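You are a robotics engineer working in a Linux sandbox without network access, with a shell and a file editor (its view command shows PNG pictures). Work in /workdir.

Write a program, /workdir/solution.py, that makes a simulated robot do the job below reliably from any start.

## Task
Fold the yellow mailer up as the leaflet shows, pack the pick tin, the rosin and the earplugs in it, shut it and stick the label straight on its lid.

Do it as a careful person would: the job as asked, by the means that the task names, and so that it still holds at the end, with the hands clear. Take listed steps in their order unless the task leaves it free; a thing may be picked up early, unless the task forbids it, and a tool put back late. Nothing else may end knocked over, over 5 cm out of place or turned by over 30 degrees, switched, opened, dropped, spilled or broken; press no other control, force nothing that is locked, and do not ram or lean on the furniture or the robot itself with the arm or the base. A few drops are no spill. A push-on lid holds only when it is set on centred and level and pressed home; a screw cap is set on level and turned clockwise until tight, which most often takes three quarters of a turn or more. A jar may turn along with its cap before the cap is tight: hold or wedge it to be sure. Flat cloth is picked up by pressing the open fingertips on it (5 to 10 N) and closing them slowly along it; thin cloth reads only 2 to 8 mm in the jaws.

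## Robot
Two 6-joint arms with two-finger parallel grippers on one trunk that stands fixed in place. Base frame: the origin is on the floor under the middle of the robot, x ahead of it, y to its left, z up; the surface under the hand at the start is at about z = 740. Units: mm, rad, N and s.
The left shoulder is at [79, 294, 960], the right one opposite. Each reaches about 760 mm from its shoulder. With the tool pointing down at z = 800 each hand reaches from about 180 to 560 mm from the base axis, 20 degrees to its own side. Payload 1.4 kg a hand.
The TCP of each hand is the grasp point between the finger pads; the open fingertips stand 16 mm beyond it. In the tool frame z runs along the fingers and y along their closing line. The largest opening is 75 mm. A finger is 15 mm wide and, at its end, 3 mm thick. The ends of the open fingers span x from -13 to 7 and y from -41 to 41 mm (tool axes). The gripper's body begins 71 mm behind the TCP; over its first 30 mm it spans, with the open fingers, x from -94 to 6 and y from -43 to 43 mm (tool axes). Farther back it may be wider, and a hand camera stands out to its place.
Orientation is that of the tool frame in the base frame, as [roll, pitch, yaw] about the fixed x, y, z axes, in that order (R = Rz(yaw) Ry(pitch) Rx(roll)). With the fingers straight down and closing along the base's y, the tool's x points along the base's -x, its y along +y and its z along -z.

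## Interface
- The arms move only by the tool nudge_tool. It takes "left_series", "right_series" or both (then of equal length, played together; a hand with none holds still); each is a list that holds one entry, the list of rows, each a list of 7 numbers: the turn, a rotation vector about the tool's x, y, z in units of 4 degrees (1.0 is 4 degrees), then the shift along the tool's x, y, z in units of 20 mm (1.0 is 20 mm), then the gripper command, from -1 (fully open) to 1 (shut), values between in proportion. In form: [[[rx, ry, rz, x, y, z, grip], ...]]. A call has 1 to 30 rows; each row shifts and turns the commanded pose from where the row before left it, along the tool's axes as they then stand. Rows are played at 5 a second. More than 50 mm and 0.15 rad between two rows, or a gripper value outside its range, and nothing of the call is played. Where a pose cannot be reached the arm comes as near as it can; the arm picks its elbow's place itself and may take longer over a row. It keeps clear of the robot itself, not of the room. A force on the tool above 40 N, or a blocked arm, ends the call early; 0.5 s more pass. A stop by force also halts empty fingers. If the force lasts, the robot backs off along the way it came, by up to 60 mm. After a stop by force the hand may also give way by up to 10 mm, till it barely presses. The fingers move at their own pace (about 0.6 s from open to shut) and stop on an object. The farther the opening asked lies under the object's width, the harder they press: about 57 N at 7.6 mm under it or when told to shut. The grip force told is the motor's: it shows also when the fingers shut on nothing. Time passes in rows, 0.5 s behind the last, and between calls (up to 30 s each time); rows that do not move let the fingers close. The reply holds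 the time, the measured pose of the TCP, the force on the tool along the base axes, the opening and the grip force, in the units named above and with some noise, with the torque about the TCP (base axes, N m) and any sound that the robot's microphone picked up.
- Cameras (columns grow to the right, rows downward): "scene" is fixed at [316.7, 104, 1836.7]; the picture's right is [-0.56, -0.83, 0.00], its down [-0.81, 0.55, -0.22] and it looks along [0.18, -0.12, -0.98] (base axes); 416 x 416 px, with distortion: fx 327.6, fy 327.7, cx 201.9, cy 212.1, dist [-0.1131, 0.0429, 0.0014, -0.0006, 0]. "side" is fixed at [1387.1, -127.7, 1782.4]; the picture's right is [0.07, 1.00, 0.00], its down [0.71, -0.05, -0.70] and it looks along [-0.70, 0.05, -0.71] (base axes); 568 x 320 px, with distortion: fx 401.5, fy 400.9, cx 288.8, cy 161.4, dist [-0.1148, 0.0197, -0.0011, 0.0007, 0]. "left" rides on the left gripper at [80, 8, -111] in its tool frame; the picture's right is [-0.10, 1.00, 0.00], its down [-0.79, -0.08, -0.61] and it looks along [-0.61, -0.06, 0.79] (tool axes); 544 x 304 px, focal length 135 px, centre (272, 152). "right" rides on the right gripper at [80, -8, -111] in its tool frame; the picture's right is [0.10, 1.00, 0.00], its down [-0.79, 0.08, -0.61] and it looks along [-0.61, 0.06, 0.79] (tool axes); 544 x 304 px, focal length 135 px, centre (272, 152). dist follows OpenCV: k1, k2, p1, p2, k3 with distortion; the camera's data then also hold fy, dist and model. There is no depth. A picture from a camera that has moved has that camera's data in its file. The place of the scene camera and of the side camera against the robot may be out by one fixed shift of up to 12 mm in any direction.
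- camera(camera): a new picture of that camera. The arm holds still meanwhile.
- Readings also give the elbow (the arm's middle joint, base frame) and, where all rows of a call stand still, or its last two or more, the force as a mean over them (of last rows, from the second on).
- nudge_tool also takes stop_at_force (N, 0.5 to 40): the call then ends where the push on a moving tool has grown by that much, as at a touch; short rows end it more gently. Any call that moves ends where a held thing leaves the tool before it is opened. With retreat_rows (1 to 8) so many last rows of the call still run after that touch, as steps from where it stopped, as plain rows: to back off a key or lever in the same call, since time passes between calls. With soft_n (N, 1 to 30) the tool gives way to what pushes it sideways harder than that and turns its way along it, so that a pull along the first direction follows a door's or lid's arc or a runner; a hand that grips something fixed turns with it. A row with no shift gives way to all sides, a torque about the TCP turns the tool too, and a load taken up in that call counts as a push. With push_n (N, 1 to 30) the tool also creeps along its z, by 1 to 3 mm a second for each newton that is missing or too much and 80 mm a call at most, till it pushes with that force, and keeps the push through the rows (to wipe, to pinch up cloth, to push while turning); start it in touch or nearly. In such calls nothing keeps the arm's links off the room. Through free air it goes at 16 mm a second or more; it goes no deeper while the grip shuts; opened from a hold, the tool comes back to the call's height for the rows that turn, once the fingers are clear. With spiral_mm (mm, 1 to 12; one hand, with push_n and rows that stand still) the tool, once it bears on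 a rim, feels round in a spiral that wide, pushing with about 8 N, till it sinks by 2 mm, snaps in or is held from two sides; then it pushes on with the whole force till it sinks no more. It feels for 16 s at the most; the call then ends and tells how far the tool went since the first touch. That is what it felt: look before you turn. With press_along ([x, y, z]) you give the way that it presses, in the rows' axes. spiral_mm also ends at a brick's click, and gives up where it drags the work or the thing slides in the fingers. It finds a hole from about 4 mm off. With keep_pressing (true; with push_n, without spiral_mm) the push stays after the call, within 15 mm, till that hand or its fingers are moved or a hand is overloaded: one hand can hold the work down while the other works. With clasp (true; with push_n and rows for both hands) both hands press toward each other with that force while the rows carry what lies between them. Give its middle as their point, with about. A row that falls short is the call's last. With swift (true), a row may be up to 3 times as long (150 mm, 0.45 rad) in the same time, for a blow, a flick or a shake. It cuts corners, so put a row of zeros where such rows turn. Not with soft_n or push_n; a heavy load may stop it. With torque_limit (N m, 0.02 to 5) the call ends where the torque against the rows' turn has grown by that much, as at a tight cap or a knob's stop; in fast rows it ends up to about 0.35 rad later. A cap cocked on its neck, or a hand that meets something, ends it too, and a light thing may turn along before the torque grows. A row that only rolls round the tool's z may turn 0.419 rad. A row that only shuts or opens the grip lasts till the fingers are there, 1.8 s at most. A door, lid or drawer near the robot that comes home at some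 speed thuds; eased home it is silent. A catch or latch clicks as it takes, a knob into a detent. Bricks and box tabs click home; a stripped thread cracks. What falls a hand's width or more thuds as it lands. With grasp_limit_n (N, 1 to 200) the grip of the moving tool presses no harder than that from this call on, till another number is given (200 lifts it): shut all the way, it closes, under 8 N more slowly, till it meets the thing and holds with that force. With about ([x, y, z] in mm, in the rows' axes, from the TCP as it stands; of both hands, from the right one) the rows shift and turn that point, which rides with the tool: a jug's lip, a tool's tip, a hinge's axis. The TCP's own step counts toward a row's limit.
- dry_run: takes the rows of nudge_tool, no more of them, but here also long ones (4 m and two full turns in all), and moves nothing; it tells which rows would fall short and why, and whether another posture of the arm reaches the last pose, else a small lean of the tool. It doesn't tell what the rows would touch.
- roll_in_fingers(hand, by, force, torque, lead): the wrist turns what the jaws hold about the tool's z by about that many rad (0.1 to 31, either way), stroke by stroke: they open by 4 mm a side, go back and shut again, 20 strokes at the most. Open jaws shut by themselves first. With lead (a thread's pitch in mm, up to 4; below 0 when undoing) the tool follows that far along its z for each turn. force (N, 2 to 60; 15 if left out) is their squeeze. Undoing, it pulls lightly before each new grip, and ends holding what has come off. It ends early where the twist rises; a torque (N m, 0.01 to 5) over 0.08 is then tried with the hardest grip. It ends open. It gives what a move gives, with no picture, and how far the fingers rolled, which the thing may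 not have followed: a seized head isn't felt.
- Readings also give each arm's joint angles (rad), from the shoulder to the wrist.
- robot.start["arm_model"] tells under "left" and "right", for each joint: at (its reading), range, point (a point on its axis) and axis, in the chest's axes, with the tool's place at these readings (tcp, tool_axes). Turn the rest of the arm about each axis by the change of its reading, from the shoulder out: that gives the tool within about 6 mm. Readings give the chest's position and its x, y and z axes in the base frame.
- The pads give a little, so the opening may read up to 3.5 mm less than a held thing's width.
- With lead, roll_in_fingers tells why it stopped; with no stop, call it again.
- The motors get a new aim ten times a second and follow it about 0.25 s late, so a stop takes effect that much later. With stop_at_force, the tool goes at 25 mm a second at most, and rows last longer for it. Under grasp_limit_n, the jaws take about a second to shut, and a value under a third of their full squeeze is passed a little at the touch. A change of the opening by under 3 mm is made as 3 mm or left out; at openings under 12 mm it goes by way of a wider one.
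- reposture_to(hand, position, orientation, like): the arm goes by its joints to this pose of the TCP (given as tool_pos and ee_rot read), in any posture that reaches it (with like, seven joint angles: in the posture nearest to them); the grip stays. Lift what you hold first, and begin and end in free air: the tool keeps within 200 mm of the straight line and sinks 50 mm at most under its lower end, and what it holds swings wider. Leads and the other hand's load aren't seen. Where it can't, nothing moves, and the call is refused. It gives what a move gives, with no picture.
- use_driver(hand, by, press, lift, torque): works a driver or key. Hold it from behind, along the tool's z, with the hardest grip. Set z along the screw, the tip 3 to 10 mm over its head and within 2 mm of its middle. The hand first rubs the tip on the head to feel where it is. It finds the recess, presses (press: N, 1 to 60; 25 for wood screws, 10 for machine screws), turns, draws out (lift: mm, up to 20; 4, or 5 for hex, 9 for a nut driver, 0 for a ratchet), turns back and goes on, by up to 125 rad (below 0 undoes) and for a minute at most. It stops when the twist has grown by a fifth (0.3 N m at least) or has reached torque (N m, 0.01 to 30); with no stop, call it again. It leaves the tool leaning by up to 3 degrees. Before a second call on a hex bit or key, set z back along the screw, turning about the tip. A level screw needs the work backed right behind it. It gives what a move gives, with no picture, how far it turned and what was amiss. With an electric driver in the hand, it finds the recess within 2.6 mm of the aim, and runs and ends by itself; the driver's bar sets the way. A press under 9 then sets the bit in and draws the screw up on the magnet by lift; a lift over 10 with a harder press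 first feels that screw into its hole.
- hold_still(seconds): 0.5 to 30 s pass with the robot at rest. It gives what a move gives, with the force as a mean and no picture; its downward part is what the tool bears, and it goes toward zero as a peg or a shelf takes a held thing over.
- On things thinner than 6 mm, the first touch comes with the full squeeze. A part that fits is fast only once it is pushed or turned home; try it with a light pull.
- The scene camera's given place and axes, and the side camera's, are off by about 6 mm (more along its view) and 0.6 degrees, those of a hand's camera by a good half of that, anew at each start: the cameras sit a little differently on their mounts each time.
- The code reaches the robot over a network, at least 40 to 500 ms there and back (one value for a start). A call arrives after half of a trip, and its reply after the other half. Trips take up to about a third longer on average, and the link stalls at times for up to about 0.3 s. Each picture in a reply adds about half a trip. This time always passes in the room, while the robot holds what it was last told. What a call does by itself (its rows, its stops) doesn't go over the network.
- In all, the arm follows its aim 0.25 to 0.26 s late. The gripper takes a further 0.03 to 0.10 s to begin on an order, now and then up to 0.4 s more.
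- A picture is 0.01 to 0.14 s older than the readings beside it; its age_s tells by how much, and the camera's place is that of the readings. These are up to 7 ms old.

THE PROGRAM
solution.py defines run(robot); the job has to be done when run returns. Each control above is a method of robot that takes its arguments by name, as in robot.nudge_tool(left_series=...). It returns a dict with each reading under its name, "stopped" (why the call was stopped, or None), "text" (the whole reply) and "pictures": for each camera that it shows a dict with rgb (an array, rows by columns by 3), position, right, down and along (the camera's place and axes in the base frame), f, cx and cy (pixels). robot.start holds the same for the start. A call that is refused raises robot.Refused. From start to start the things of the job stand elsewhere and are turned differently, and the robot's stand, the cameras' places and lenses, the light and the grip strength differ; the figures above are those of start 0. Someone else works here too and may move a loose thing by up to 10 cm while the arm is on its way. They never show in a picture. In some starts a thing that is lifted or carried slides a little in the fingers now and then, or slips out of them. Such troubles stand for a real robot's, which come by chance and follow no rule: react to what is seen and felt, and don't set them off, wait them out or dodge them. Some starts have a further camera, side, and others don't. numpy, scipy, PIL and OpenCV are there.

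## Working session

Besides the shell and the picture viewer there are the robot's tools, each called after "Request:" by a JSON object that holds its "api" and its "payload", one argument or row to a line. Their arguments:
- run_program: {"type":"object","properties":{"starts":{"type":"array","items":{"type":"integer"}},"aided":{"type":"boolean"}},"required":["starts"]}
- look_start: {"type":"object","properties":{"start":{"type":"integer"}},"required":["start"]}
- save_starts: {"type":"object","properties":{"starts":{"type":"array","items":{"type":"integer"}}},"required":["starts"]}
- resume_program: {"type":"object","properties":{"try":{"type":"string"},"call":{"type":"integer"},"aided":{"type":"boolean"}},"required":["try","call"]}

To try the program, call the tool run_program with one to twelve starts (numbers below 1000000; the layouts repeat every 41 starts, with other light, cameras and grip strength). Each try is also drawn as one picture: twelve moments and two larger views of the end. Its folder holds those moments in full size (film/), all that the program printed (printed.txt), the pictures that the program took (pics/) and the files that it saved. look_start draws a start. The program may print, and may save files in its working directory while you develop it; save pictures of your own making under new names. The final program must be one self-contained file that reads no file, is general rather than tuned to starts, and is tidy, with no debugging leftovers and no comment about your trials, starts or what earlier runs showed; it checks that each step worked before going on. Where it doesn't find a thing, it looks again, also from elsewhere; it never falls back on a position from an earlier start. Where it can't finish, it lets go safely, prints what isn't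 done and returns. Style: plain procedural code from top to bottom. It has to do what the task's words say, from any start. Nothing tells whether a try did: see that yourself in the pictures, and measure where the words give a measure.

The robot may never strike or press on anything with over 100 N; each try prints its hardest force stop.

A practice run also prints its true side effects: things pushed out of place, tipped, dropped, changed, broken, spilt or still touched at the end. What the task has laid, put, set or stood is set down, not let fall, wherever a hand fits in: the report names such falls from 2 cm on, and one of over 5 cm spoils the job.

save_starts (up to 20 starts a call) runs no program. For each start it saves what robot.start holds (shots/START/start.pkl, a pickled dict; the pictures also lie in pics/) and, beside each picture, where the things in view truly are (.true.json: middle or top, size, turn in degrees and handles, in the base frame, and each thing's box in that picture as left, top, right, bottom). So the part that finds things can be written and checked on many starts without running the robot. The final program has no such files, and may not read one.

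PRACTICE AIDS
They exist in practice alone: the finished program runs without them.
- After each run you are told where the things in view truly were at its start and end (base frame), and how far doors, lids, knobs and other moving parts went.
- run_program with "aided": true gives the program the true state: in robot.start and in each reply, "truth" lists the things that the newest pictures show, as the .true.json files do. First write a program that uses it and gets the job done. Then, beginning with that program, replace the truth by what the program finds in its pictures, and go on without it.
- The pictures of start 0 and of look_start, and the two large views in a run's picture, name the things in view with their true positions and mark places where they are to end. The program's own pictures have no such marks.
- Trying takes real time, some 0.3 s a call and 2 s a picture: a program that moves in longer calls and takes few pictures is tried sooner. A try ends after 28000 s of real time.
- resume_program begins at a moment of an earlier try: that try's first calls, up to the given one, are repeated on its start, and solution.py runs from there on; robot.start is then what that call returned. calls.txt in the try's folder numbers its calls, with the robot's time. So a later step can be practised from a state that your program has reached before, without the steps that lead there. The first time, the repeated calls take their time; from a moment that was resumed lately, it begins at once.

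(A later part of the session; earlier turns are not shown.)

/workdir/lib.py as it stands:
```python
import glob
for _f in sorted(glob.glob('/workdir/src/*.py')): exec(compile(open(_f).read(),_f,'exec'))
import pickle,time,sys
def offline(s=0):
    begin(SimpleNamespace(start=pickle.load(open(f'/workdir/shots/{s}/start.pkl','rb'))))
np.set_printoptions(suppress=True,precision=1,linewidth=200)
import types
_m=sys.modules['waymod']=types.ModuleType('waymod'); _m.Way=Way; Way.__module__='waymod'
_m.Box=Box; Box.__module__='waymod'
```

```bash
cd /workdir; cat src/40_fold.py
```

```text
# ---------------------------------------------------------------- holding and sliding

def spot(x, y, z=0):
    """The place in the room of a point in the mailer's frame."""
    return vec(S.mailer['x'], S.mailer['y'], TABLE) + along(x, y, z)


def along(x, y, z=0):
    """A direction of the mailer's frame in the room."""
    return rot_z(S.mailer['yaw']) @ (x, y, z)


def facing(hand, *angles):
    """A hand's orientation in the mailer's frame."""
    return rot_z(S.mailer['yaw']) @ hand_tool(hand, *angles)


def lowest_corner(rot, y=0):
    """The corner of the fingertips that touches first from above."""
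    return TIP + (-5 * np.clip(rot[2, 0] / 0.1, -1, 1), y, 0)


def backed_off(way, by):
    return Way(way.point - by * way.rot[:, 2], way.rot, tip=way.tip)


def raised(way, by, down=0):
    return way._replace(point=way.point + by * UP, force=way.force - down * UP)


def together(ways, step=30, rest=0):
    play({hand: plan(hand, ways[hand], step) for hand in ways}, rest)


def press(ways, force, jaws):
    """Come down with these hands and keep pressing."""
    for hand, way in ways.items():
        travel(hand, raised(way, 35), jaws)
        S.arm[hand].holding = way
    together({hand: [raised(way, 10)] for hand, way in ways.items()}, step=20)
    together({hand: [raised(way, 0, min(3, force)), raised(way, 0, force)] for hand, way in ways.items()}, step=4, rest=1)


def hold(hand, point, rot, force, jaws=SHUT):
    press({hand: Way(point, rot, tip=lowest_corner(rot))}, force, jaws)


def lean(hand, force):
    """Change the force of a hand that holds the mailer down."""
    move(hand, S.arm[hand].holding._replace(force=force), step=4, rest=1)


def let_go(*hands):
    ways = {hand: S.arm[hand].holding for hand in hands}
    ways = {hand: way._replace(point=where(hand, way.tip).point * (1, 1, 0) + way.point * UP)
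            for hand, way in ways.items()}
    together({hand: [way] for hand, way in ways.items()}, rest=1)
    together({hand: [raised(way, 10), raised(way, 35)] for hand, way in ways.items()})
    for hand in hands:
        S.arm[hand].holding = None


def withdraw():
    """Draw both hands back from whatever they were doing; one that carries nothing opens a little first."""
    for hand in sorted(HANDS, key=lambda hand: S.arm[hand].holding is not None):
        with contextlib.suppress(Mishap):
            take_over(hand)
            S.arm[hand].holding = None
            if not S.arm[hand].load:
                set_jaws(hand, min(OPEN, opening(hand) + 14), grasp_limit_n=200)
            if room(hand, S.arm[hand].goal)[0] < 15:
                move(hand, raised(backed_off(where(hand), 45), 10), step=10)


def attempt(what, step):
    try:
        step()
    except Mishap as trouble:
        print(f'{what}: {trouble}')
        withdraw()


def achieve(what, is_done, step, *creases, tries=4):
    """Take a step, look at these creases, and take it again until it is seen to have worked."""
    for _ in range(tries):
        if is_done():
            return
        attempt(what, step)
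        observe(*creases)
    if not is_done():
        raise GiveUp(what)


def pose():
    return vec(*(S.mailer[name] for name in ('x', 'y', 'yaw')))


def slide(points, *poses, force=9, roll=-10):
    """Slide the mailer through these poses under the fingertips of both hands; a hand that lags pushes harder."""
    def fingertip(hand):
        return Way(spot(*points[hand]), rot_z(S.mailer['yaw'] - middle) @ hand_tool(hand, 0, 0, roll))

    middle, push, extra = (S.mailer['yaw'] + poses[-1][2]) / 2, {}, dict.fromkeys(HANDS, np.zeros(3))
    press({hand: fingertip(hand) for hand in HANDS}, force, SHUT)
    height = {hand: (where(hand).point - fingertip(hand).point)[2] + 0.4 * force for hand in HANDS}
    path = [place for start, end in zip([pose(), *poses], poses)
            for place in np.linspace(start, end, 2 + int(np.linalg.norm((end - start) * (1, 1, 4)) / 16))[1:]]
    for number, place in enumerate(path + path[-1:] * 4):
        S.mailer.update(zip(('x', 'y', 'yaw'), place))
        for hand in HANDS:
            before, S.arm[hand].holding = S.arm[hand].holding, raised(fingertip(hand), height[hand])
            if number < len(path):
                push[hand] = force * (0.33 * unit((S.arm[hand].holding.point - before.point) * (1, 1, 0)) - UP)
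        together({hand: [S.arm[hand].holding._replace(force=push[hand] + extra[hand])] for hand in HANDS}, step=8)
        miss = {hand: (spot(*points[hand]) - where(hand).point) * (1, 1, 0) for hand in HANDS}
        if number >= len(path) - 1 and max(map(np.linalg.norm, miss.values())) < 3.5:
            break
        extra = {hand: limited(extra[hand] + miss[hand] / 9, 0.55 * force) for hand in HANDS}
    let_go(*HANDS)


def handy_points(*poses):
    """A point of the flat blank for each hand, such that both stay apart and within easy reach in these poses."""
    points = [*itertools.product((-35, 0, 35), range(-225, 226, 30), [CARD]),
              *itertools.product((-105, 95, 160), (-70, 0, 70), [CARD])]
    paths = np.array([[rot_z(yaw) @ point + (x, y, TABLE) for x, y, yaw in poses] for point in points])
    cramped = 3 * (270 - paths[..., 0]).clip(0) + 5 * (90 - box_distance(paths, S.things['feeder'])).clip(0)
    left, right = ((np.linalg.norm(paths - (60, side * 300, TABLE), axis=-1).clip(380) + cramped).max(axis=1)
                   for side in SIDE.values())
    apart = (paths[:, None, :, 1] - paths[None, :, :, 1]).min(axis=-1)
    cost = np.maximum.outer(left, right) + 0.1 * np.add.outer(left, right) + 5 * (220 - apart).clip(0) + 0.02 * apart
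    return {hand: points[index] for hand, index in zip(HANDS, np.unravel_index(cost.argmin(), cost.shape))}


def palm_on_wall(hand, down=0, height=80, cock=0):
    """The gripper's body on top of a side wall that stands between its fingers."""
    return Way(spot(-44, SIDE[hand] * (100 + 0.3 * cock), height - 62), facing(hand, 0, 40, cock), -down * UP,
               vec(6, 0, -71) - 62 * facing(hand, 0, 40)[2])


def drag(hand, target):
    """Move the open box by a finished side wall."""
    travel(hand, palm_on_wall(hand, height=170), 40)
    move(hand, palm_on_wall(hand, height=90), step=12, rest=1)
    set_jaws(hand, SHUT)
    S.mailer.update(zip(('x', 'y', 'yaw'), target))
    move(hand, palm_on_wall(hand, height=91), step=8, rest=1)
    settle(hand, 3)
    set_jaws(hand, 40)
    move(hand, palm_on_wall(hand, height=170), step=15)


def shift_mailer(target):
    """Move the mailer in the way that suits how far it is folded."""
    if S.mailer['lid'] > 80:
        slide({hand: (0, SIDE[hand] * 78, HEIGHT) for hand in HANDS}, target, force=6, roll=-24)
    elif S.latched:
        drag(S.latched[0], target)
    elif S.mailer['back'] > 15:
        slide({hand: (0, SIDE[hand] * (225 if S.mailer[hand + ' inner'] < 8 else 140), CARD) for hand in HANDS}, target)
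    else:
        poses = pose() * (1, 0, 1) + (0, target[1], 0), target
        slide(handy_points(pose(), *poses), *poses)


def put_at(x, y, yaw, within=(14, 4.5)):
    """Bring the mailer to this place, unless a half-folded side wall or lid leaves no hold for that."""
    for _ in range(4):
        if np.hypot(*(pose()[:2] - (x, y))) < within[0] and abs(S.mailer['yaw'] - yaw) < within[1]:
            return
        if 25 < S.mailer['lid'] < 80 or not S.latched and max(S.mailer[hand + ' outer'] for hand in HANDS) > 15:
            return
        attempt('moving the mailer', lambda: shift_mailer(vec(x, y, yaw)))
        observe()


# ---------------------------------------------------------------- front and back wall

def on_arc(name, x, y, angle):
    """With a crease at this angle: a point of its panel, the way out from the crease and the way it folds."""
    rot, shift = unfold({**S.mailer, name: angle})[name]
    return shift + rot @ (x, y, 0), rot @ (*PANELS[name].outward, 0), rot[:, 2]


def pry(hand, name, x, y, to, tilt=0):
    """Raise a flat panel by its edge. The pad of the outer finger first lifts it a little by friction,
    then takes it again further up the pad and bends it over."""
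    def at_edge(angle, push, bend=0.0, tilt=0, depth=0, gap=0):
        rot = facing(hand, 0, tilt, -10)
        point, outward, normal = on_arc(name, x, y, angle)
        tip = lowest_corner(rot, SIDE[hand] * 25) + depth * rot[2]
        return Way(point - CARD / 2 * normal + gap * outward + floor * UP, rot, bend * normal - push * outward, tip)

    def slipped(angle):
        way = at_edge(angle, 0)
        return np.linalg.norm(way.point - where(hand, way.tip).point) > 22

    floor, flat = 0, S.mailer[name] < 12
    travel(hand, raised(at_edge(0, 0, gap=8 if flat else 20, tilt=0 if flat else tilt), 40 if flat else 70), 50)
    lean(OTHER[hand], along(0, SIDE[hand] * 4.5, -21))
    for firm in (4, 6, 8) if flat else ():
        move(hand, raised(at_edge(0, 0, gap=7), 9), step=20, rest=1)
        settle(hand, 3)
        move(hand, raised(at_edge(0, 0, gap=6), 1, down=firm), step=2, rest=1)
        floor = where(hand, at_edge(0, 0).tip).point[2] - TABLE + 1
        for _ in range(5):
            move(hand, raised(at_edge(0, 3), 0, down=1.5), step=2, rest=1)
            if felt(hand)[2] < 7:
                break
            floor += 0.7
        move(hand, raised(at_edge(0, 9), 0, down=3), step=3, rest=1)
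        if not slipped(0):
            move(hand, *[at_edge(angle, 9, 1.4) for angle in range(4, 45, 4)], step=10, rest=3)
        lifted = not slipped(44)
        move(hand, *[at_edge(36, 6, 0.7)] * lifted, at_edge(28, 3), at_edge(24, 0, gap=12), step=8)
        if lifted:
            break
    move(hand, at_edge(10, 0, gap=14, tilt=tilt), raised(at_edge(0, 0, gap=10, tilt=tilt), 3), step=8, rest=1)
    move(hand, raised(at_edge(0, 6, tilt=tilt), 3), step=4, rest=1)
    move(hand, *[at_edge(angle, np.interp(angle, (45, 80), (6, 1)), 1.4, tilt, np.interp(angle, (45, 80), (7, 14)))
                 for angle in range(12, to + 1, 4)], step=10, rest=6)
    lean(OTHER[hand], -18 * UP)
    move(hand, *[at_edge(angle, 0, 0, tilt, 14) for angle in range(to - 10, 49, -10)], at_edge(50, 0, tilt=tilt, gap=25),
         step=15)
    S.mailer[name] = 45


# Which hand raises a wall by its ear, where and how askew it pinches, and the ear's angle on the way.
STROKE = (0, 30, 60, 90, 120, 146)
RAISING = {'back': ('left', (108, 124, 0), 23, (42, 38, 27, 8, -10, -15)),
           'front': ('right', (-113, -128, 0), 31, (40, 37, 30, 6, -17, -24))}


def ear_grip(wall, angle, down=0, bend=None):
    """The grip on a wall's ear when the wall stands at this angle."""
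    hand, point, askew, bends = RAISING[wall]
    ear = f'{hand} {wall} ear'
    rot, shift = unfold({**S.mailer, wall: angle, ear: np.interp(angle, STROKE, bends) if bend is None else bend})[ear]
    return Way(shift + rot @ point, rot @ rot_z(-askew) @ hand_tool(hand, roll=-90), -down * UP)


def pinch(hand, grip, jaws, approach=50):
    """Go along the fingers to this grip and shut them on the card."""
    travel(hand, backed_off(grip, approach), jaws)
    move(hand, backed_off(grip, approach - 12), step=6, rest=1)
    settle(hand)
    move(hand, grip, step=7, rest=1)
    set_jaws(hand, SHUT, rest=5)
    if opening(hand) < 1.2:
        raise Mishap('the fingers missed the card')


def raise_wall(wall):
    """Pry up an ear of the wall, pinch it and bend the wall far over by it, so that it stays upright."""
    hand, point, _, _ = RAISING[wall]
    ear, other = f'{hand} {wall} ear', OTHER[hand]
    if wall == 'back':
        put_at(S.work[0], S.work[1], 12 + 0.1 * (S.work[0] - 345) + 0.07 * S.work[1])
    else:
        put_at(400 - 0.22 * S.work[1], S.work[1], 17 + 0.1 * S.work[1])
    if S.mailer[wall] < 20 and S.mailer[ear] < 28:
        hold(other, spot(15 * np.sign(point[0]), SIDE[other] * 5, CARD), facing(other, -70, 35), 18, OPEN)
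        pry(hand, ear, 95 * np.sign(point[0]), SIDE[hand] * 155, 88)
        let_go(other)
        observe(ear)
        if S.mailer[ear] < 28:
            raise Mishap('the ear stayed flat')
    start = max(S.mailer[wall], 0)
    pinch(hand, ear_grip(wall, start, bend=S.mailer[ear]), 26)
    move(hand, *[ear_grip(wall, angle, 3) for angle in np.linspace(start, STROKE[-1], 38)], step=10, rest=1)
    if opening(hand) < 1.2:
        raise Mishap('the ear slipped out')
    wait(12)
    move(hand, *[ear_grip(wall, angle, 3) for angle in range(STROKE[-1], 89, -4)], step=10, rest=1)
    set_jaws(hand, 20)
    S.mailer.update({wall: 84, ear: 5})
    move(hand, backed_off(ear_grip(wall, 90), 45), step=15)


# ---------------------------------------------------------------- ears

# For the ears of each wall: where the fingertips push, and the hand's angles at 0 and at 145 degrees.
TUCKING = {'back': (82, (-15, 5, -60), (15, 20, -60)), 'front': (-77, (-80, 45, 30), (-84, 50, 0))}


def bend_over(hand, name, behind, top):
    """Push a flap far over with the shut fingers and keep it there until its crease has given."""
    start = S.mailer[name]
    travel(hand, backed_off(behind(start - 22), 45), SHUT)
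    move(hand, behind(start - 22), step=12, rest=1)
    move(hand, *[behind(angle, 1.5) for angle in np.linspace(start, top, int((top - start) / 8) + 2)], step=10, rest=2)
    wait(10)
    move(hand, *map(behind, range(top - 10, 64, -12)), backed_off(behind(66), 50), step=15)
    S.mailer[name] = 88


def hold_bottom(hand, force=18):
    x, roll = (14, 12) if hand == 'left' else (-5, 0)
    hold(hand, spot(x, SIDE[hand] * (22 if S.latched else 38), CARD), facing(hand, -90, 30, roll), force)


def fold_ear(hand, wall):
    def behind(angle, force=0):
        x, first, last = TUCKING[wall]
        point, _, normal = on_arc(ear, x, SIDE[hand] * 140, angle)
        rot = facing(hand, *(vec(*first) + (vec(*last) - first) * np.clip(angle / 145, 0, 1)))
        return Way(point - 6 * normal, rot, force * normal)

    ear = f'{hand} {wall} ear'
    put_at(388 - 0.2 * S.work[1] if wall == 'back' else 400 + 0.12 * S.work[1], S.work[1], -1, within=(18, 4))
    hold_bottom(OTHER[hand])
    bend_over(hand, ear, behind, 148)
    let_go(OTHER[hand])


def straighten(wall):
    """Push a leaning wall upright again."""
    def behind(angle, force=0):
        x, y, angles = {'back': (95, 88, (-6, 4, -64)), 'front': (-117, 70, (-80, 35, 32))}[wall]
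        point, _, normal = on_arc(wall, x, y, angle)
        return Way(point - 6 * normal, facing('left', *angles), force * normal)

    start = S.mailer[wall]
    hold_bottom('right')
    travel('left', backed_off(behind(start - 18), 35), SHUT)
    move('left', behind(start - 18), *[behind(angle, 1.3) for angle in np.linspace(start, 93, 5)], step=10, rest=2)
    move('left', behind(66), backed_off(behind(66), 35), step=12)
    S.mailer[wall] = 84
    let_go('right')


# ---------------------------------------------------------------- side walls

def inner_grip(hand, outer, inner, force=0):
    """The grip on an inner wall when it and the outer wall stand at these angles."""
    rot, shift = unfold({**S.mailer, hand + ' outer': outer, hand + ' rim': 0, hand + ' inner': inner})[hand + ' inner']
    return Way(shift + rot @ (-30, SIDE[hand] * 230, 0), rot @ hand_tool(hand, 0, 15, -90),
               force * on_arc(hand + ' outer', 0, 0, outer)[2])


def astride(hand, outer, depth=28, lean=58, jaws=54, push=2.5):
    """Jaws round the fold of a side wall, the outer fingertip on the outer wall at depth under the fold."""
    point, _, normal = on_arc(hand + ' outer', 15, SIDE[hand] * (184 - depth), outer)
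    return Way(point - CARD / 2 * normal, facing(hand, 0, 40, -lean), push * normal,
               TIP + (0, SIDE[hand] * jaws / 2, 0), jaws)


def inner_angle(hand):
    return S.mailer[hand + ' rim'] + S.mailer[hand + ' inner']


def lift_side(hand):
    """Pinch the inner wall and stand the outer wall up by it."""
    outer, inner = max(S.mailer[hand + ' outer'], 0), inner_angle(hand)
    pinch(hand, inner_grip(hand, outer, inner), 40)
    move(hand, *[inner_grip(hand, *angles, min(1.5, angles[0] / 10)) for angles in np.linspace((outer, inner), (90, 12), 19)],
         step=10, rest=2)
    wait(8)
    move(hand, *[inner_grip(hand, *angles) for angles in np.linspace((85, 20), (55, 32), 7)], step=10)
    set_jaws(hand, 30)
    S.mailer.update({hand + ' outer': 48, hand + ' inner': 40})
    move(hand, backed_off(inner_grip(hand, 55, 32), 45), step=15)


def roll_side(hand):
    """Push the outer wall upright and close the jaws round the fold, so that the inner wall rolls in."""
    outer = S.mailer[hand + ' outer']
    travel(hand, backed_off(astride(hand, outer), 80), 54)
    move(hand, astride(hand, outer, push=0), step=10, rest=2)
    move(hand, *[astride(hand, angle) for angle in np.linspace(outer, 90, 8)], step=10, rest=2)
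    keys = (28, 58, 54), (34, 40, 50), (42, 15, 46), (52, 0, 34), (58, 0, 27)
    move(hand, *[astride(hand, 90, *between) for start, end in zip(keys, keys[1:])
                 for between in np.linspace(start, end, 5)[1:]], step=10, rest=2)
    S.mailer.update({f'{hand} {name}': 90 for name in ('outer', 'rim', 'inner')})


def latch(hand):
    """Press the inner wall's tabs into their slots. A tight grip would keep the wall from sinking, so the
    loose jaws are cocked a little more before each press, until the tabs are over the slots and click."""
    clicks = S.clicks
    for cock in (0, 4, 6, 8, 10, 12, 14) * 2:
        with contextlib.suppress(Mishap):
            if cock == 0:
                move(hand, palm_on_wall(hand, height=84), palm_on_wall(hand, 8), jaws=24, step=5, rest=2)
                set_jaws(hand, SHUT)
                set_jaws(hand, 14)
            else:
                move(hand, palm_on_wall(hand, 3, cock=cock), step=4, rest=2)
                move(hand, palm_on_wall(hand, 25, cock=cock), step=4, rest=2)
        if S.clicks > clicks:
            S.latched.append(hand)
            with contextlib.suppress(Mishap):
                move(hand, palm_on_wall(hand, 8), palm_on_wall(hand, 24), jaws=20, step=4, rest=2)
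            break
    else:
        S.mailer = bent({**S.mailer, hand + ' outer': 51}, hand + ' inner', 113)
    move(hand, palm_on_wall(hand, height=82), step=6, rest=1)
    set_jaws(hand, 26 if hand in S.latched else 60, rest=2)
    move(hand, palm_on_wall(hand, height=175), step=15)


def fold_side(hand):
    """Take a side wall one stage on: pry up its inner wall, stand it up, or roll it in."""
    put_at(400, S.work[1], 0.03 * S.work[1], within=(25, 7))
    hold_bottom(OTHER[hand])
    if S.mailer[hand + ' outer'] > 28:
        roll_side(hand)
        latch(hand)
    elif inner_angle(hand) > 32:
        lift_side(hand)
    else:
        pry(hand, hand + ' inner', -10, SIDE[hand] * 257, 112, tilt=28)
    let_go(OTHER[hand])
```

```bash
cd /workdir; cat src/50_pack.py src/60_lid.py src/70_label.py src/90_run.py
```

```text
# ---------------------------------------------------------------- packing

PACKED = {'pick tin': (3, -28, 0), 'rosin': (3, 35, 0), 'earplugs': (3, -20, 16)}   # the earplugs lie on the tin
PADS = vec(-1, 0, 10)                                                               # what a flat thing is held by


def gap_between(box, other):
    corners = corners_of(box)
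    return box_distance(np.linspace(corners, np.roll(corners, -1, axis=0), 12), other).min()


def push_item(name, x, y):
    """Slide an item over the table under a fingertip, first sideways and then forward or back."""
    box = seek_item(name)
    top = box.middle + box.size[2] / 2 * UP
    hold('left', top, tool(0, np.clip((top[0] - 330) / 10, -12, 12)), 5)
    for corner in (vec(top[0], y, top[2]), vec(x, y, top[2])):
        before, S.arm['left'].holding = S.arm['left'].holding, S.arm['left'].holding._replace(point=corner)
        move('left', S.arm['left'].holding._replace(force=2 * unit(corner - before.point) - 5 * UP), step=10, rest=1)
    let_go('left')
    S.things[name] = box._replace(middle=vec(x, y, box.middle[2]))


def make_room():
    """Put the items in a row, out of the blank's way and with room for the fingers between them."""
    def is_handy(name):
        box = S.things[name]
        return (corners_of(box)[:, 1].min() > S.work[1] + 300 and 290 < box.middle[0] < 580
                and all(gap_between(box, S.things[other]) > 18 for other in ITEMS if other != name))

    row = max(S.work[1] + 358, placed(S.mailer, EDGE_PANEL, EDGE_POINT)[:, 1].max() + 65)
    for name in ITEMS:
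        seek_item(name)
    for _ in range(9):
        lanes = dict(zip(sorted(ITEMS, key=lambda name: S.things[name].middle[0]), (320, 430, 535)))
        shifts = {name: vec(lanes[name], row) - S.things[name].middle[:2] for name in lanes if not is_handy(name)}
        shifts = {name: shift for name, shift in shifts.items() if np.hypot(*shift) > 12}
        if not shifts:
            return
        name = max(shifts, key=lambda name: lanes[name] * np.sign(shifts[name][0]))
        push_item(name, lanes[name], row)
        for name in ITEMS:
            seek_item(name)


def item_grip(box):
    """A grip across an item with the hand leaning as it must in the box."""
    point = box.middle + (10.5 - box.size[2] / 2) * UP
    for slack, half_turn in itertools.product((2, 8), (0, 180)):
        grip = Way(point, tool(wrap(box.yaw + half_turn), 28), tip=PADS)
        postures = [joints_for('left', way, slack=slack) for way in (grip, raised(grip, 70))]
        if all(q is not None for q in postures) and room('left', postures, ('table', *ITEMS)).min() > 5:
            return grip
    raise Mishap('the item lies where it cannot be gripped')


def pick_up(name):
    box, width = seek_item(name), ITEMS[name][1]
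    for _ in range(4):
        travel('left', raised(item_grip(box), 55), min(OPEN, width + 24), rest=1)
        settle('left')
        before, (box, exact) = box, find_thing(snap('left'), name, box.middle * (1, 1, 0) + TABLE * UP, 40)
        box = S.things[name] = box if exact else seek_item(name)
        if np.linalg.norm(box.middle - before.middle) < 6:
            break
    grip = item_grip(box)
    move('left', raised(grip, 25), grip, step=8, rest=1)
    settle('left')
    set_jaws('left', SHUT, rest=6, grasp_limit_n=14)
    del S.things[name]
    move('left', raised(grip, 30), step=8, rest=1)
    S.arm['left'].load = [(*(PADS + rot_y(28) @ (x, y * width / 4, 2)), 14) for x in (-36, -12, 12, 36) for y in (-1, 1)]


def check_held(name):
    if abs(opening('left') - ITEMS[name][1] + 1) > 4.5:
        S.arm['left'].load = []
        raise Mishap(f'the {name} is not in the fingers')


def set_down(name, place, height):
    move('left', raised(place, 8), step=10)
    move('left', raised(place, 0, down=1.5), step=3, rest=2)
    set_jaws('left', ITEMS[name][1] + 12, grasp_limit_n=200)
    S.arm['left'].load = []
    move('left', raised(place, 10), raised(place, height), step=12)


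def pack(name):
    if not S.arm['left'].load:
        pick_up(name)
    check_held(name)
    x, y, z = PACKED[name]
    place = Way(spot(x, y, CARD + z + 10.5), facing('left', 0, 28), tip=PADS)
    travel('left', raised(place, 92 - z), rest=1)
    settle('left')
    snap('left')
    check_held(name)
    set_down(name, place, 95 - z)
    snap('left')


def lies_in_box(name):
    floor = spot(0, 0, CARD + PACKED[name][2])
    boxes = [find_thing(view, name, floor, 60)[0] for view in S.views]
    places = [rot_z(-S.mailer['yaw']) @ (box.middle - floor) for box in boxes if box]
    return not S.arm['left'].load and any(abs(x) < 35 and abs(y) < 75 for x, y, _ in places)


# ---------------------------------------------------------------- the lid

def tuck_grip(hand, lid, tuck, down=0, askew=22, spin=0):
    rot, shift = unfold({**S.mailer, 'lid': lid, 'tuck': tuck})['tuck']
    return Way(shift + rot @ (295, SIDE[hand] * 62, 0), rot @ rot_z(-SIDE[hand] * askew) @ hand_tool(hand, 0, 0, -90, spin),
               -down * UP)


def fold_wing(hand):
    def behind(angle, force=0):
        point, _, normal = on_arc(hand + ' wing', 183, SIDE[hand] * 139, angle)
        rot = facing(hand, *(vec(-3, 6, -56) + vec(18, 15, -4) * np.clip(angle / 145, 0, 1)))
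        return Way(point - 6 * normal, rot, force * normal)

    other = OTHER[hand]
    grip = tuck_grip(other, S.mailer['lid'], S.mailer['tuck'])
    pinch(other, grip, 45)
    move(other, raised(grip, 0, down=4), rest=1)
    bend_over(hand, hand + ' wing', behind, 146)
    move(other, grip, rest=1)
    set_jaws(other, 30, rest=2)
    move(other, backed_off(grip, 60), step=15)


def lid_tool(lean):
    return rot_z(S.mailer['yaw']) @ rot_y(-lean) @ hand_tool('left', -90, 48)


def astride_lid(lid, tuck, lean, jaws, down=4, off=CARD / 2):
    """Jaws round the fold between lid and tuck flap, the near fingertip on the flap."""
    point = on_panel('tuck', 294, 5, -off, {**S.mailer, 'lid': lid, 'tuck': tuck})
    return Way(point, lid_tool(lean), -down * UP, TIP + (5, -jaws / 2, 0), jaws)


def far_on_lid(lid, lean, jaws, down=3):
    point = on_panel('lid', 203, 5, -CARD / 2, {**S.mailer, 'lid': lid})
    return Way(point, lid_tool(lean), -down * UP, TIP + (5, jaws / 2, 0), jaws)


def between(*keys, parts=5):
    return [values for start, end in zip(keys, keys[1:]) for values in np.linspace(start, end, parts + 1)[1:]]


def fold_tuck(lid):
    """The right hand bends the tuck flap down; the left one takes it over and folds it against the lid."""
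    def grip(lid, tuck, down=4):
        return tuck_grip('right', lid, tuck, down, 10, 180)

    start = S.mailer['lid'], S.mailer['tuck']
    pinch('right', grip(*start, 0), 45)
    move('right', *[grip(*angles) for angles in between(start, (lid, 92), parts=16)], step=10, rest=2)
    S.mailer.update(lid=lid, tuck=92)
    travel('left', astride_lid(lid, 92, 0, OPEN, 0, off=35), OPEN, rest=1)
    move('left', astride_lid(lid, 92, 0, OPEN, 0, off=10), step=6, rest=1)
    settle('left', 3)
    move('left', astride_lid(lid, 92, 0, OPEN, 3), astride_lid(lid, 92, 0, 54), step=4, rest=2)
    snap('left')
    move('right', grip(lid, 92, 0), jaws=22, rest=3)
    move('right', backed_off(grip(lid, 92, 0), 60), step=12)
    travel('right', lookout('right'), OPEN)
    snap('right')
    move('left', *[astride_lid(lid, tuck, 0, jaws, 5) for tuck, jaws in between((92, 54), (122, 42), parts=8)], step=10, rest=2)
    S.mailer['tuck'] = 122
    snap('right')


def shut_lid():
    """Swing the lid with its folded flap into the box, let the flap spring out and press the lid down."""
    upright = 90 - S.mailer['back']
    start = np.clip(S.mailer['lid'], upright + 14, upright + 28)
    put_at(390, 10, 5, within=(22, 8))
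    fold_tuck(start)
    move('left', *[astride_lid(lid, 122, lean, 42, down) for lid, lean, down in between((start, 0, 5), (upright + 66, 34, 2), parts=16)],
         step=10, rest=2)
    snap('right')
    move('left', *[far_on_lid(upright + lid, *values) for lid, *values in between((66, 34, 42), (68, 10, 55), (72, 5, 74))],
         step=10, rest=2)
    snap('right')
    move('left', *[far_on_lid(upright + lid, 5, 74) for lid in range(76, 91, 3)], far_on_lid(upright + 90, 5, 74, 12), step=10, rest=2)
    wait(8)
    move('left', far_on_lid(upright + 90, 5, 74, 0), far_on_lid(upright + 30, 5, 74, 0), step=15)
    S.mailer.update({'back': 89, 'front': 89, 'lid': 91, 'tuck': 90, 'left wing': 91, 'right wing': 91})


# ---------------------------------------------------------------- the label

LABEL_PLACE = (0, -20)      # its middle in the mailer's frame
TOP = HEIGHT + 1            # of the shut lid


def label_tool(yaw):
    return tool(yaw, 40, 0, 90)


def peel_label():
    """Lift the end that stands out over the feeder with the lower finger, pinch it and draw the label off."""
    def under(angle, jaws=34):
        point = S.label.middle + rot_z(S.label.yaw) @ (-15 - 30 * cos(angle), 0, 30 * sin(angle))
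        return Way(point, label_tool(S.label.yaw), tip=vec(0, -jaws / 2, -2), jaws=jaws)

    seek_label()
    travel('right', backed_off(under(-14), 45), 34, rest=1)
    snap('right')
    move('right', under(-14), step=8, rest=1)
    settle('right')
    move('right', *map(under, range(-8, 51, 6)), step=4, rest=1)
    settle('right')
    move('right', *[under(50, jaws) for jaws in (28, 22, 16, 10, 5, 0)], rest=4)
    grip = under(50, 0)
    move('right', *[grip._replace(point=grip.point + rot_z(S.label.yaw) @ (ahead, 0, up))
                    for ahead, up in ((2, 12), (10, 30), (22, 50), (24, 90))], step=4, rest=1)
    del S.things['label']
    S.arm['right'].load = [(x, 0, z, 16) for x in (-18, 18) for z in (30, 55, 80)]


def lay_label():
    """Set the label's far end on the lid, lay the rest down behind it and slip the fingers off."""
    def laying(back, height, jaws=SHUT):
        point = spot(LABEL_PLACE[0] + LABEL[0] / 2 - back, LABEL_PLACE[1], TOP + height)
        return Way(point, label_tool(S.mailer['yaw']), tip=vec(0, -jaws / 2, 28), jaws=jaws)

    travel('right', laying(35, 90))
    move('right', laying(35, 60), step=8, rest=1)
    settle('right')
    snap('left')
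    move('right', laying(35, 46), laying(52, 27), laying(57, 12), laying(60, 1), step=4, rest=2)
    snap('left')
    S.arm['right'].load = []
    hold('left', spot(28, -8, TOP), facing('left', -75, 42), 12)
    move('right', *[laying(60, 1, jaws) for jaws in (8, 16, 24)], rest=2)
    move('right', laying(70, -1, 24), laying(95, -2, 24), laying(120, 1, 24), step=4, rest=1)
    travel('right', lookout('right'))
    let_go('left')
    for x in (0, -30):
        hold('left', spot(LABEL_PLACE[0] + x, LABEL_PLACE[1], TOP), facing('left', -75, 30), 10)
        let_go('left')
    S.labelled = True


# ---------------------------------------------------------------- the job

def prepare():
    survey()
    seek_label()
    S.work = np.clip(S.mailer['x'], 345, 385), max(corners_of(S.things['feeder'])[:, 1].max() + 330, 0)
    travel('right', home('right'))
    make_room()
    observe()


def raise_walls():
    for wall in ('back', 'front'):
        achieve(f'raising the {wall} wall', lambda: S.mailer[wall] > 70, lambda: raise_wall(wall),
                wall, f'{RAISING[wall][0]} {wall} ear', tries=5)


def fold_ears():
    for wall, hand in itertools.product(('back', 'front'), HANDS):
        ear = f'{hand} {wall} ear'
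        achieve(f'folding in the {ear}', lambda: S.mailer[ear] > 72, lambda: fold_ear(hand, wall), ear, wall)
    for wall in ('back', 'front'):
        achieve(f'straightening the {wall} wall', lambda: S.mailer[wall] > 79, lambda: straighten(wall), wall)


def fold_sides():
    for hand in HANDS:
        achieve(f'folding the {hand} side', lambda: hand in S.latched, lambda: fold_side(hand),
                hand + ' outer', hand + ' inner', tries=8)


def pack_items():
    put_at(385, 10, 0, within=(25, 6))
    for name in PACKED:
        achieve(f'packing the {name}', lambda: lies_in_box(name), lambda: pack(name))


def shut_box():
    for hand in HANDS:
        achieve(f'folding the {hand} wing', lambda: S.mailer[hand + ' wing'] > 78, lambda: fold_wing(hand), hand + ' wing')
    achieve('shutting the lid', lambda: S.mailer['lid'] > 85, shut_lid, 'lid', 'tuck', tries=1)


def label_box():
    put_at(380, -30, 26, within=(20, 7))
    peel_label()
    snap('right')
    lay_label()
    observe()


STEPS = prepare, raise_walls, fold_ears, fold_sides, pack_items, shut_box, label_box


def run(robot):
    begin(robot)
    for number, step in enumerate(STEPS):
        try:
            step()
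        except (GiveUp, Mishap, robot.Refused) as trouble:
            print(f'Stopped: {trouble}. Not done:', ', '.join(left.__name__.replace('_', ' ') for left in STEPS[number:]))
            withdraw()
            return
```

```bash
cd /workdir; cat dev2.py fake2.py fk.sh build.py ed.py
```

```text
exec(open('/workdir/lib.py').read())
import traceback,os,copy
D=SimpleNamespace(trace=[],n=0,log=[],truth={},t0=time.time(),tag='',off=None,stage=0,cheat=True,k=0)
SHORT=lambda t:t.replace('yellow mailer ','')
class Wrap:
    def __init__(s,r): s._r=r; s.start=r.start; s.Refused=r.Refused
    def __getattr__(s,k):
        f=getattr(s._r,k)
        def g(**a):
            r=f(**a); D.n+=1
            for t in r.get('truth') or []: D.truth[SHORT(t['name'])]=dict(t,n=D.n)
            if k=='camera':
                D.log.append(dict(n=D.n,cam=a['camera'],pic=r['pictures'][a['camera']],reading={x:y for x,y in S.reading.items() if x not in('pictures','truth','text')},truth=copy.deepcopy(D.truth),arm=copy.deepcopy(S.arm),mailer=dict(getattr(S,'mailer',{})),things=dict(S.things),tag=D.tag,by=sys._getframe(2).f_code.co_name,off=D.off))
            elif k!='dry_run':
                try: D.trace.append(dict(n=D.n,t=r['time'],st=stack(),m=true_mailer() if D.off else None,fresh=[SHORT(t['name']) for t in r.get('truth') or []],tilt=D.truth.get('yellow mailer',{}).get('tilt'),z=D.truth.get('yellow mailer',{}).get('centre',[0,0,0])[2],model=dict(getattr(S,'mailer',{})),things={x:D.truth[x] for x in (*ITEMS,'label') if x in D.truth},
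                    **{h:dict(q=np.array(r[h+'_joint angles'])[JOINTS]+S.arm[h].offset,goal=S.arm[h].goal,want=S.arm[h].force,f=r.get(h+'_mean force',r[h+'_contact_force']),o=r[h+'_opening'],g=r[h+'_grip_force']) for h in HANDS}))
                except Exception as e: P('trace',repr(e))
                odd=[l[:150] for l in r['text'].split('\n') if l and not l.startswith(('left_','right_','time','chest','stops so','stopped in','left joints','right joints','truth'))]
                if odd or (r['stopped'] and 'held thing' not in r['stopped']): P('  !',D.n,stack(),(r['stopped'] or '')[:90],odd)
            return r
        return g
def stack():
    return '>'.join(f'{f.name}:{f.lineno}' for f in traceback.extract_stack() if '/src/' in f.filename and f.filename.split('/')[-1][:2] not in('10','90') and f.name not in('achieve',))
def P(*a):
    print(*[np.round(x,1).tolist() if isinstance(x,(np.ndarray,float)) else x for x in a],file=D.f); D.f.flush()
def mark(name):
    pickle.dump(({k:v for k,v in S.__dict__.items() if k!='robot'},D.n,D.truth,D.off,D.stage),open(f'mark_{D.n}.pkl','wb')); P(f'== {D.n} t{S.reading["time"]:.0f} r{time.time()-D.t0:.0f}',name)
def tname(k):
    if k in('front','back'): return k+' wall'
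    if k in('lid','tuck'): return k.replace('tuck','tuck flap')
    return k.replace('outer','outer wall').replace('inner','inner wall').replace('rim','wall top').replace('wing','lid wing')
def to_cal(p,off=None):
    c0,c1,a=off or D.off; p=vec(*p); return np.r_[c1+(rot_z(a)@np.r_[p[:2]-c0,0])[:2],p[2:]]
def true_mailer(truth=None,off=None,base=None):
    truth=truth or D.truth; m=dict(base or S.mailer)
    for k in CREASES:
        v=truth.get(tname(k),{}).get('now')
        if v is not None: m[k]=v
    t=truth['yellow mailer']; c,yaw=vec(*t['centre']),t['yaw']+90; l=truth.get('lid')
    if l and l.get('n',0)>t.get('n',0) and l['now']>60:
        a=l['axis']; yaw=np.degrees(np.arctan2(a[0],-a[1])); c=vec(*l['pivot'])-rot_z(yaw)@(59+74*cos(m['back']),0,0)
    p=to_cal(c,off); m.update(x=p[0],y=p[1],yaw=wrap(yaw+(off or D.off)[2])); return m
AB=lambda k:''.join(w[0] for w in k.split()).upper() if ' ' in k else k
def state(m,ks=None): return f"({m['x']:.0f},{m['y']:.0f},{m['yaw']:.1f}) "+' '.join(f'{AB(k)}{m[k]:.0f}' for k in (ks or CREASES) if ks or abs(m[k])>6)
def thing_error(name,box):
    t=D.truth.get(name)
    return '' if not t else f"{name} {np.round(box.middle[:2]).tolist()} yaw {box.yaw:.0f} err {np.round(box.middle[:2]-to_cal(t['centre'])[:2],1).tolist()} {wrap(box.yaw-t['yaw']-D.off[2]-90*(name=='label'),180):.1f}"
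_survey,_observe,_achieve,_seek,_put_at,_agreement,_lies=survey,observe,achieve,seek,put_at,agreement,lies_in_box
def agreement(v,m): D.q=getattr(D,'q',[])+[round(_agreement(v,m),2)]; return D.q[-1]
def lies_in_box(name):
    r=_lies(name)
    if not D.off or name not in D.truth: return r
    m=true_mailer(); p=rot_z(-m['yaw'])@(to_cal(D.truth[name]['centre'])-(m['x'],m['y'],TABLE)); t=abs(p[0])<40 and abs(p[1])<80 and p[2]<50
    if t or r: P('   in box',name,p,'tilt',D.truth[name].get('tilt'),'seen',r)
    return t if D.cheat else r
def survey():
    _survey(); t=D.truth.get('yellow mailer')
    if t: D.off=(vec(*t['centre'][:2]),pose()[:2],wrap(S.mailer['yaw']-t['yaw']-90)); P('cal',pose(),'off',D.off[1]-D.off[0],D.off[2])
    mark('surveyed')
def observe(*ks):
    expected=dict(S.mailer); D.tag=','.join(ks); D.q=[]; r=None
    try: _observe(*ks)
    except GiveUp:
        if not(D.cheat and D.off): raise
    D.tag=''
    if D.off:
        m=true_mailer(base=expected); bad=' '.join(f'{AB(k)}{S.mailer[k]-m[k]:+.0f}' for k in m if abs(S.mailer[k]-m[k])>(2.5 if k in'xy' else 1.5 if k=='yaw' else 6))
        P('   T',state(m),'tilt%s'%D.truth['yellow mailer'].get('tilt') if D.truth['yellow mailer'].get('tilt') else '','|',*D.q,bad)
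        if D.cheat: S.mailer=m
    else: P('   V',state(S.mailer),*D.q)
    return r
def seek(name,*a):
    b=_seek(name,*a)
    if D.off and (name=='label' or D.stage>0 or name not in D.__dict__): P('   saw',thing_error(name,b)); D.__dict__[name]=1
    return b
def achieve(what,is_done,step,*a,**k):
    def marked(): mark(what); step()
    return _achieve(what,is_done,marked,*a,**k)
def print(*a,file=None,_p=print,**k):
    if file is None and hasattr(D,'f'): _p('  MSG',*a,file=D.f); D.f.flush()
    _p(*a,file=file,**k)
def where_things():
    m=true_mailer(); out=[]
    for k in (*ITEMS,'label'):
        t=D.truth.get(k)
        if t: out.append(f"{k} {np.round(rot_z(-m['yaw'])@(to_cal(t['centre'])-(m['x'],m['y'],TABLE))).tolist()} yaw {wrap(t['yaw']+D.off[2]+90*(k=='label')-m['yaw'],180):.1f} tilt {t.get('tilt')}")
    P('   '+'; '.join(out))
def full(res=None,cheat=True,upto=99,then=None):
    def run(robot):
        D.f=open('out.txt','w'); D.cheat=cheat
        if res:
            for r,c in res:
                z=pickle.load(open(f'/workdir/runs/{r}/mark_{c}.pkl','rb'))
                if abs(z[0]['reading']['time']-robot.start['time'])<3 and np.allclose(z[0]['reading']['left_joint angles'],robot.start['left_joint angles'],atol=.01): break
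            else: raise Exception('no mark')
            st,D.n,D.truth,D.off,D.stage=z; S.__dict__.update(st); S.robot=Wrap(robot); P('resumed',r,c)
        else:
            begin(Wrap(robot))
            for t in robot.start.get('truth') or []: D.truth[SHORT(t['name'])]=dict(t,n=0)
        try:
            if then: then()
            else:
                for D.stage in range(D.stage,min(upto,len(STEPS))):
                    if D.stage: mark('stage '+STEPS[D.stage].__name__)
                    STEPS[D.stage]()
                    if D.off and D.stage>=4: where_things()
        except Exception as e: P('FAILED',repr(e),'>'.join(f'{f.name}:{f.lineno}' for f in traceback.extract_tb(e.__traceback__)[1:]))
        finally:
            pickle.dump(D.log,open('log.pkl','wb')); pickle.dump((D.trace,S.arm),open('trace.pkl','wb')); P('end call',D.n,'t',round(S.reading['time']),'real',round(time.time()-D.t0),'cpu',round(time.process_time()))
    return run
def load_mark(run,call):
    st,D.n,D.truth,D.off,D.stage=pickle.load(open(glob.glob(f'/workdir/runs/{run}*')[0]+f'/mark_{call}.pkl','rb')); S.__dict__.update(st)
def gaps(h,q):
    c,r=balls_at(h,q); c=c[0]; o,ro=balls_at(OTHER[h],S.arm[OTHER[h]].goal); g={'arm':(cdist(c,o[0])-ro).min(1)-r,'card':card_distance(c,S.mailer)-r,'table':c[:,2]-TABLE-r}
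    g.update({k:box_distance(c,b)-r for k,b in S.things.items()}); return {k:(round(v.min()),int(v.argmin()),np.round(c[v.argmin()]).tolist()) for k,v in g.items() if v.min()<30}
"""python fake2.py N..: whole job on a perfect-tracking stand-in; reports reach failures and tight gaps"""
import os,sys
_d=f'/tmp/fk{os.getpid()}'; os.makedirs(_d,exist_ok=True); os.chdir(_d)
exec(open('/workdir/dev2.py').read())
TH=pickle.load(open('/workdir/v/things.pkl','rb'))
class Fake:
    Refused=Exception
    def __init__(s,n): s.start=pickle.load(open(f'/workdir/shots/{n}/start.pkl','rb'))
    def __getattr__(s,k):
        def f(**a):
            r=dict(S.reading); r.update(stopped=None,text='click' if 'latch' in stack() else '',truth=[]); r['time']+=.7+a.get('seconds',0)+.2*max([len(v[0]) for x,v in a.items() if 'series' in x]+[0])
            for h in HANDS:
                q=S.arm[h].goal-S.arm[h].offset; j=np.zeros(7); j[JOINTS]=q; t,R,_=forward(h,q)
                r.update({h+'_joint angles':j,h+'_tool_pos':t,h+'_ee_rot':Rotation.from_matrix(R).as_euler('xyz'),h+'_contact_force':-np.array(S.arm[h].force),h+'_opening':max(2.1 if 'pack' not in stack() else ITEMS[[k for k in PACKED if k not in DONE][0]][1],S.arm[h].opening)}); r.pop(h+'_mean force',None)
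            return r
        return f
snap=lambda c:None
def survey():
    t=TH[N]['yellow mailer']; S.mailer=flat_mailer(*t['centre'][:2],wrap(t['yaw']+90))
    for h in HANDS: swing(h,home(h))
def track(v,m,k): return S.mailer
def agreement(v,m): return 1
def find_thing(v,name,near,within):
    if name=='label': t=TH[N][name]; return Box(vec(*t['centre']),wrap(t['yaw']+90),LABEL),True
    if name in S.things: POS[name]=S.things[name]
    t=TH[N].get(name) or dict(centre=(230,250,748),yaw=-90); return POS.setdefault(name,Box(vec(*t['centre']),t['yaw'],ITEMS[name])),True
_pack=pack
def pack(name): _pack(name); DONE.append(name)
def lies_in_box(name): return name in DONE
_push=push_item
def push_item(name,x,y): _push(name,x,y); POS[name]=S.things[name]; G['pushes']=G.get('pushes',0)+1
_aim=aim_for
def aim_for(h,q,force,tip):
    c,r=balls_at(h,q); o,ro=balls_at(OTHER[h],S.arm[OTHER[h]].goal); st=stack(); key='>'.join(x.split(':')[0] for x in st.split('>')[:3])
    g={'arm':(cdist(c[0],o[0])-ro-r[:,None]).min()}
    for k,b in S.things.items():
        if not(k in ITEMS and('push_item' in st or 'pick_up' in st)) and not(k in('label','feeder') and 'peel' in st): g[k]=(box_distance(c[0],b)-r).min()
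    g['forearm-card']=(card_distance(c[0,:17],S.mailer)-r[:17]).min()
    if q[2]<0.75: G[h[0]+' '+key+' STRETCH']=min(q[2]*100,G.get(h[0]+' '+key+' STRETCH',99))
    for k,v in g.items():
        if v<LIM and 'together' not in st: G[h[0]+' '+key+' '+k]=min(v,G.get(h[0]+' '+key+' '+k,99))
    return _aim(h,q,force,tip)
_jf=joints_for
def joints_for(h,way,near=None,slack=SLACK):
    q=_jf(h,way,near,slack)
    if q is not None and sys._getframe(1).f_code.co_name=='plan':
        e=np.degrees(np.linalg.norm(to_vector(forward(h,q)[1].T@way.rot))); key='>'.join(x.split(':')[0] for x in stack().split('>')[:3])+' SLACK'
        if e>4: G[key]=max(e,G.get(key,0))
    return q
mark=lambda n:None; LIM=float(os.environ.get('LIM',4))
for N in map(int,sys.argv[1:]):
    S.__dict__.clear(); G={}; POS={}; DONE=[]; D.stage=0; D.n=0; D.t0=time.time(); full()(Fake(N)); o=[l for l in open('out.txt').read().split('\n') if l and not l.startswith('   V') and 'click' not in l]
    print(N,np.round(S.work),'\n  '.join(l[:200] for l in o),'\n    ',{k:round(v) for k,v in G.items()},file=sys.stdout)
#!/bin/bash
# fk.sh "2 3" "8 9": offline job on two cores
(LIM=${LIM:--3} python fake2.py $1 > a.txt 2>&1 &  LIM=${LIM:--3} python fake2.py $2 > b.txt 2>&1; wait); cat a.txt b.txt | tr -d '\000' | grep -av "^ *$" | sed "s/attempt>//g; s/'[lr] raise_wall>pry[a-z>]* arm': -9,\? \?//g; s/'l [a-z_>]* forearm-card': -[0-9]*,\? \?//g; s/'//g; s/real [0-9]* cpu [0-9]*//" | cut -c1-330 | uniq
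import glob
s=''.join(open(f).read() for f in sorted(glob.glob('/workdir/src/*.py')))
s=''.join(l for l in s.splitlines(True) if not l.strip().startswith("snap('"))
open('/workdir/final.py','w').write(s); print(s.count('\n'),'lines; longest',max(map(len,s.split('\n'))))
def sub(f,a,b,n=1):
    f=f if '.' in f else __import__('glob').glob(f'/workdir/src/{f}*')[0]
    s=open(f).read(); assert s.count(a)>=1,(f,a); open(f,'w').write(s.replace(a,b) if n==0 else s.replace(a,b,n))
def put(f,name,new):
    """replace top-level function name by new text"""
    import re
    f=f if '.' in f else __import__('glob').glob(f'/workdir/src/{f}*')[0]
    s=open(f).read(); m=re.search(r'^def '+name+r'\(.*?(?=^\S|\Z)',s,re.S|re.M); assert m,name
    tail=m[0][len(m[0].rstrip('\n')):]
    open(f,'w').write(s[:m.start()]+(new.strip('\n')+tail if new else '')+s[m.end():])
```

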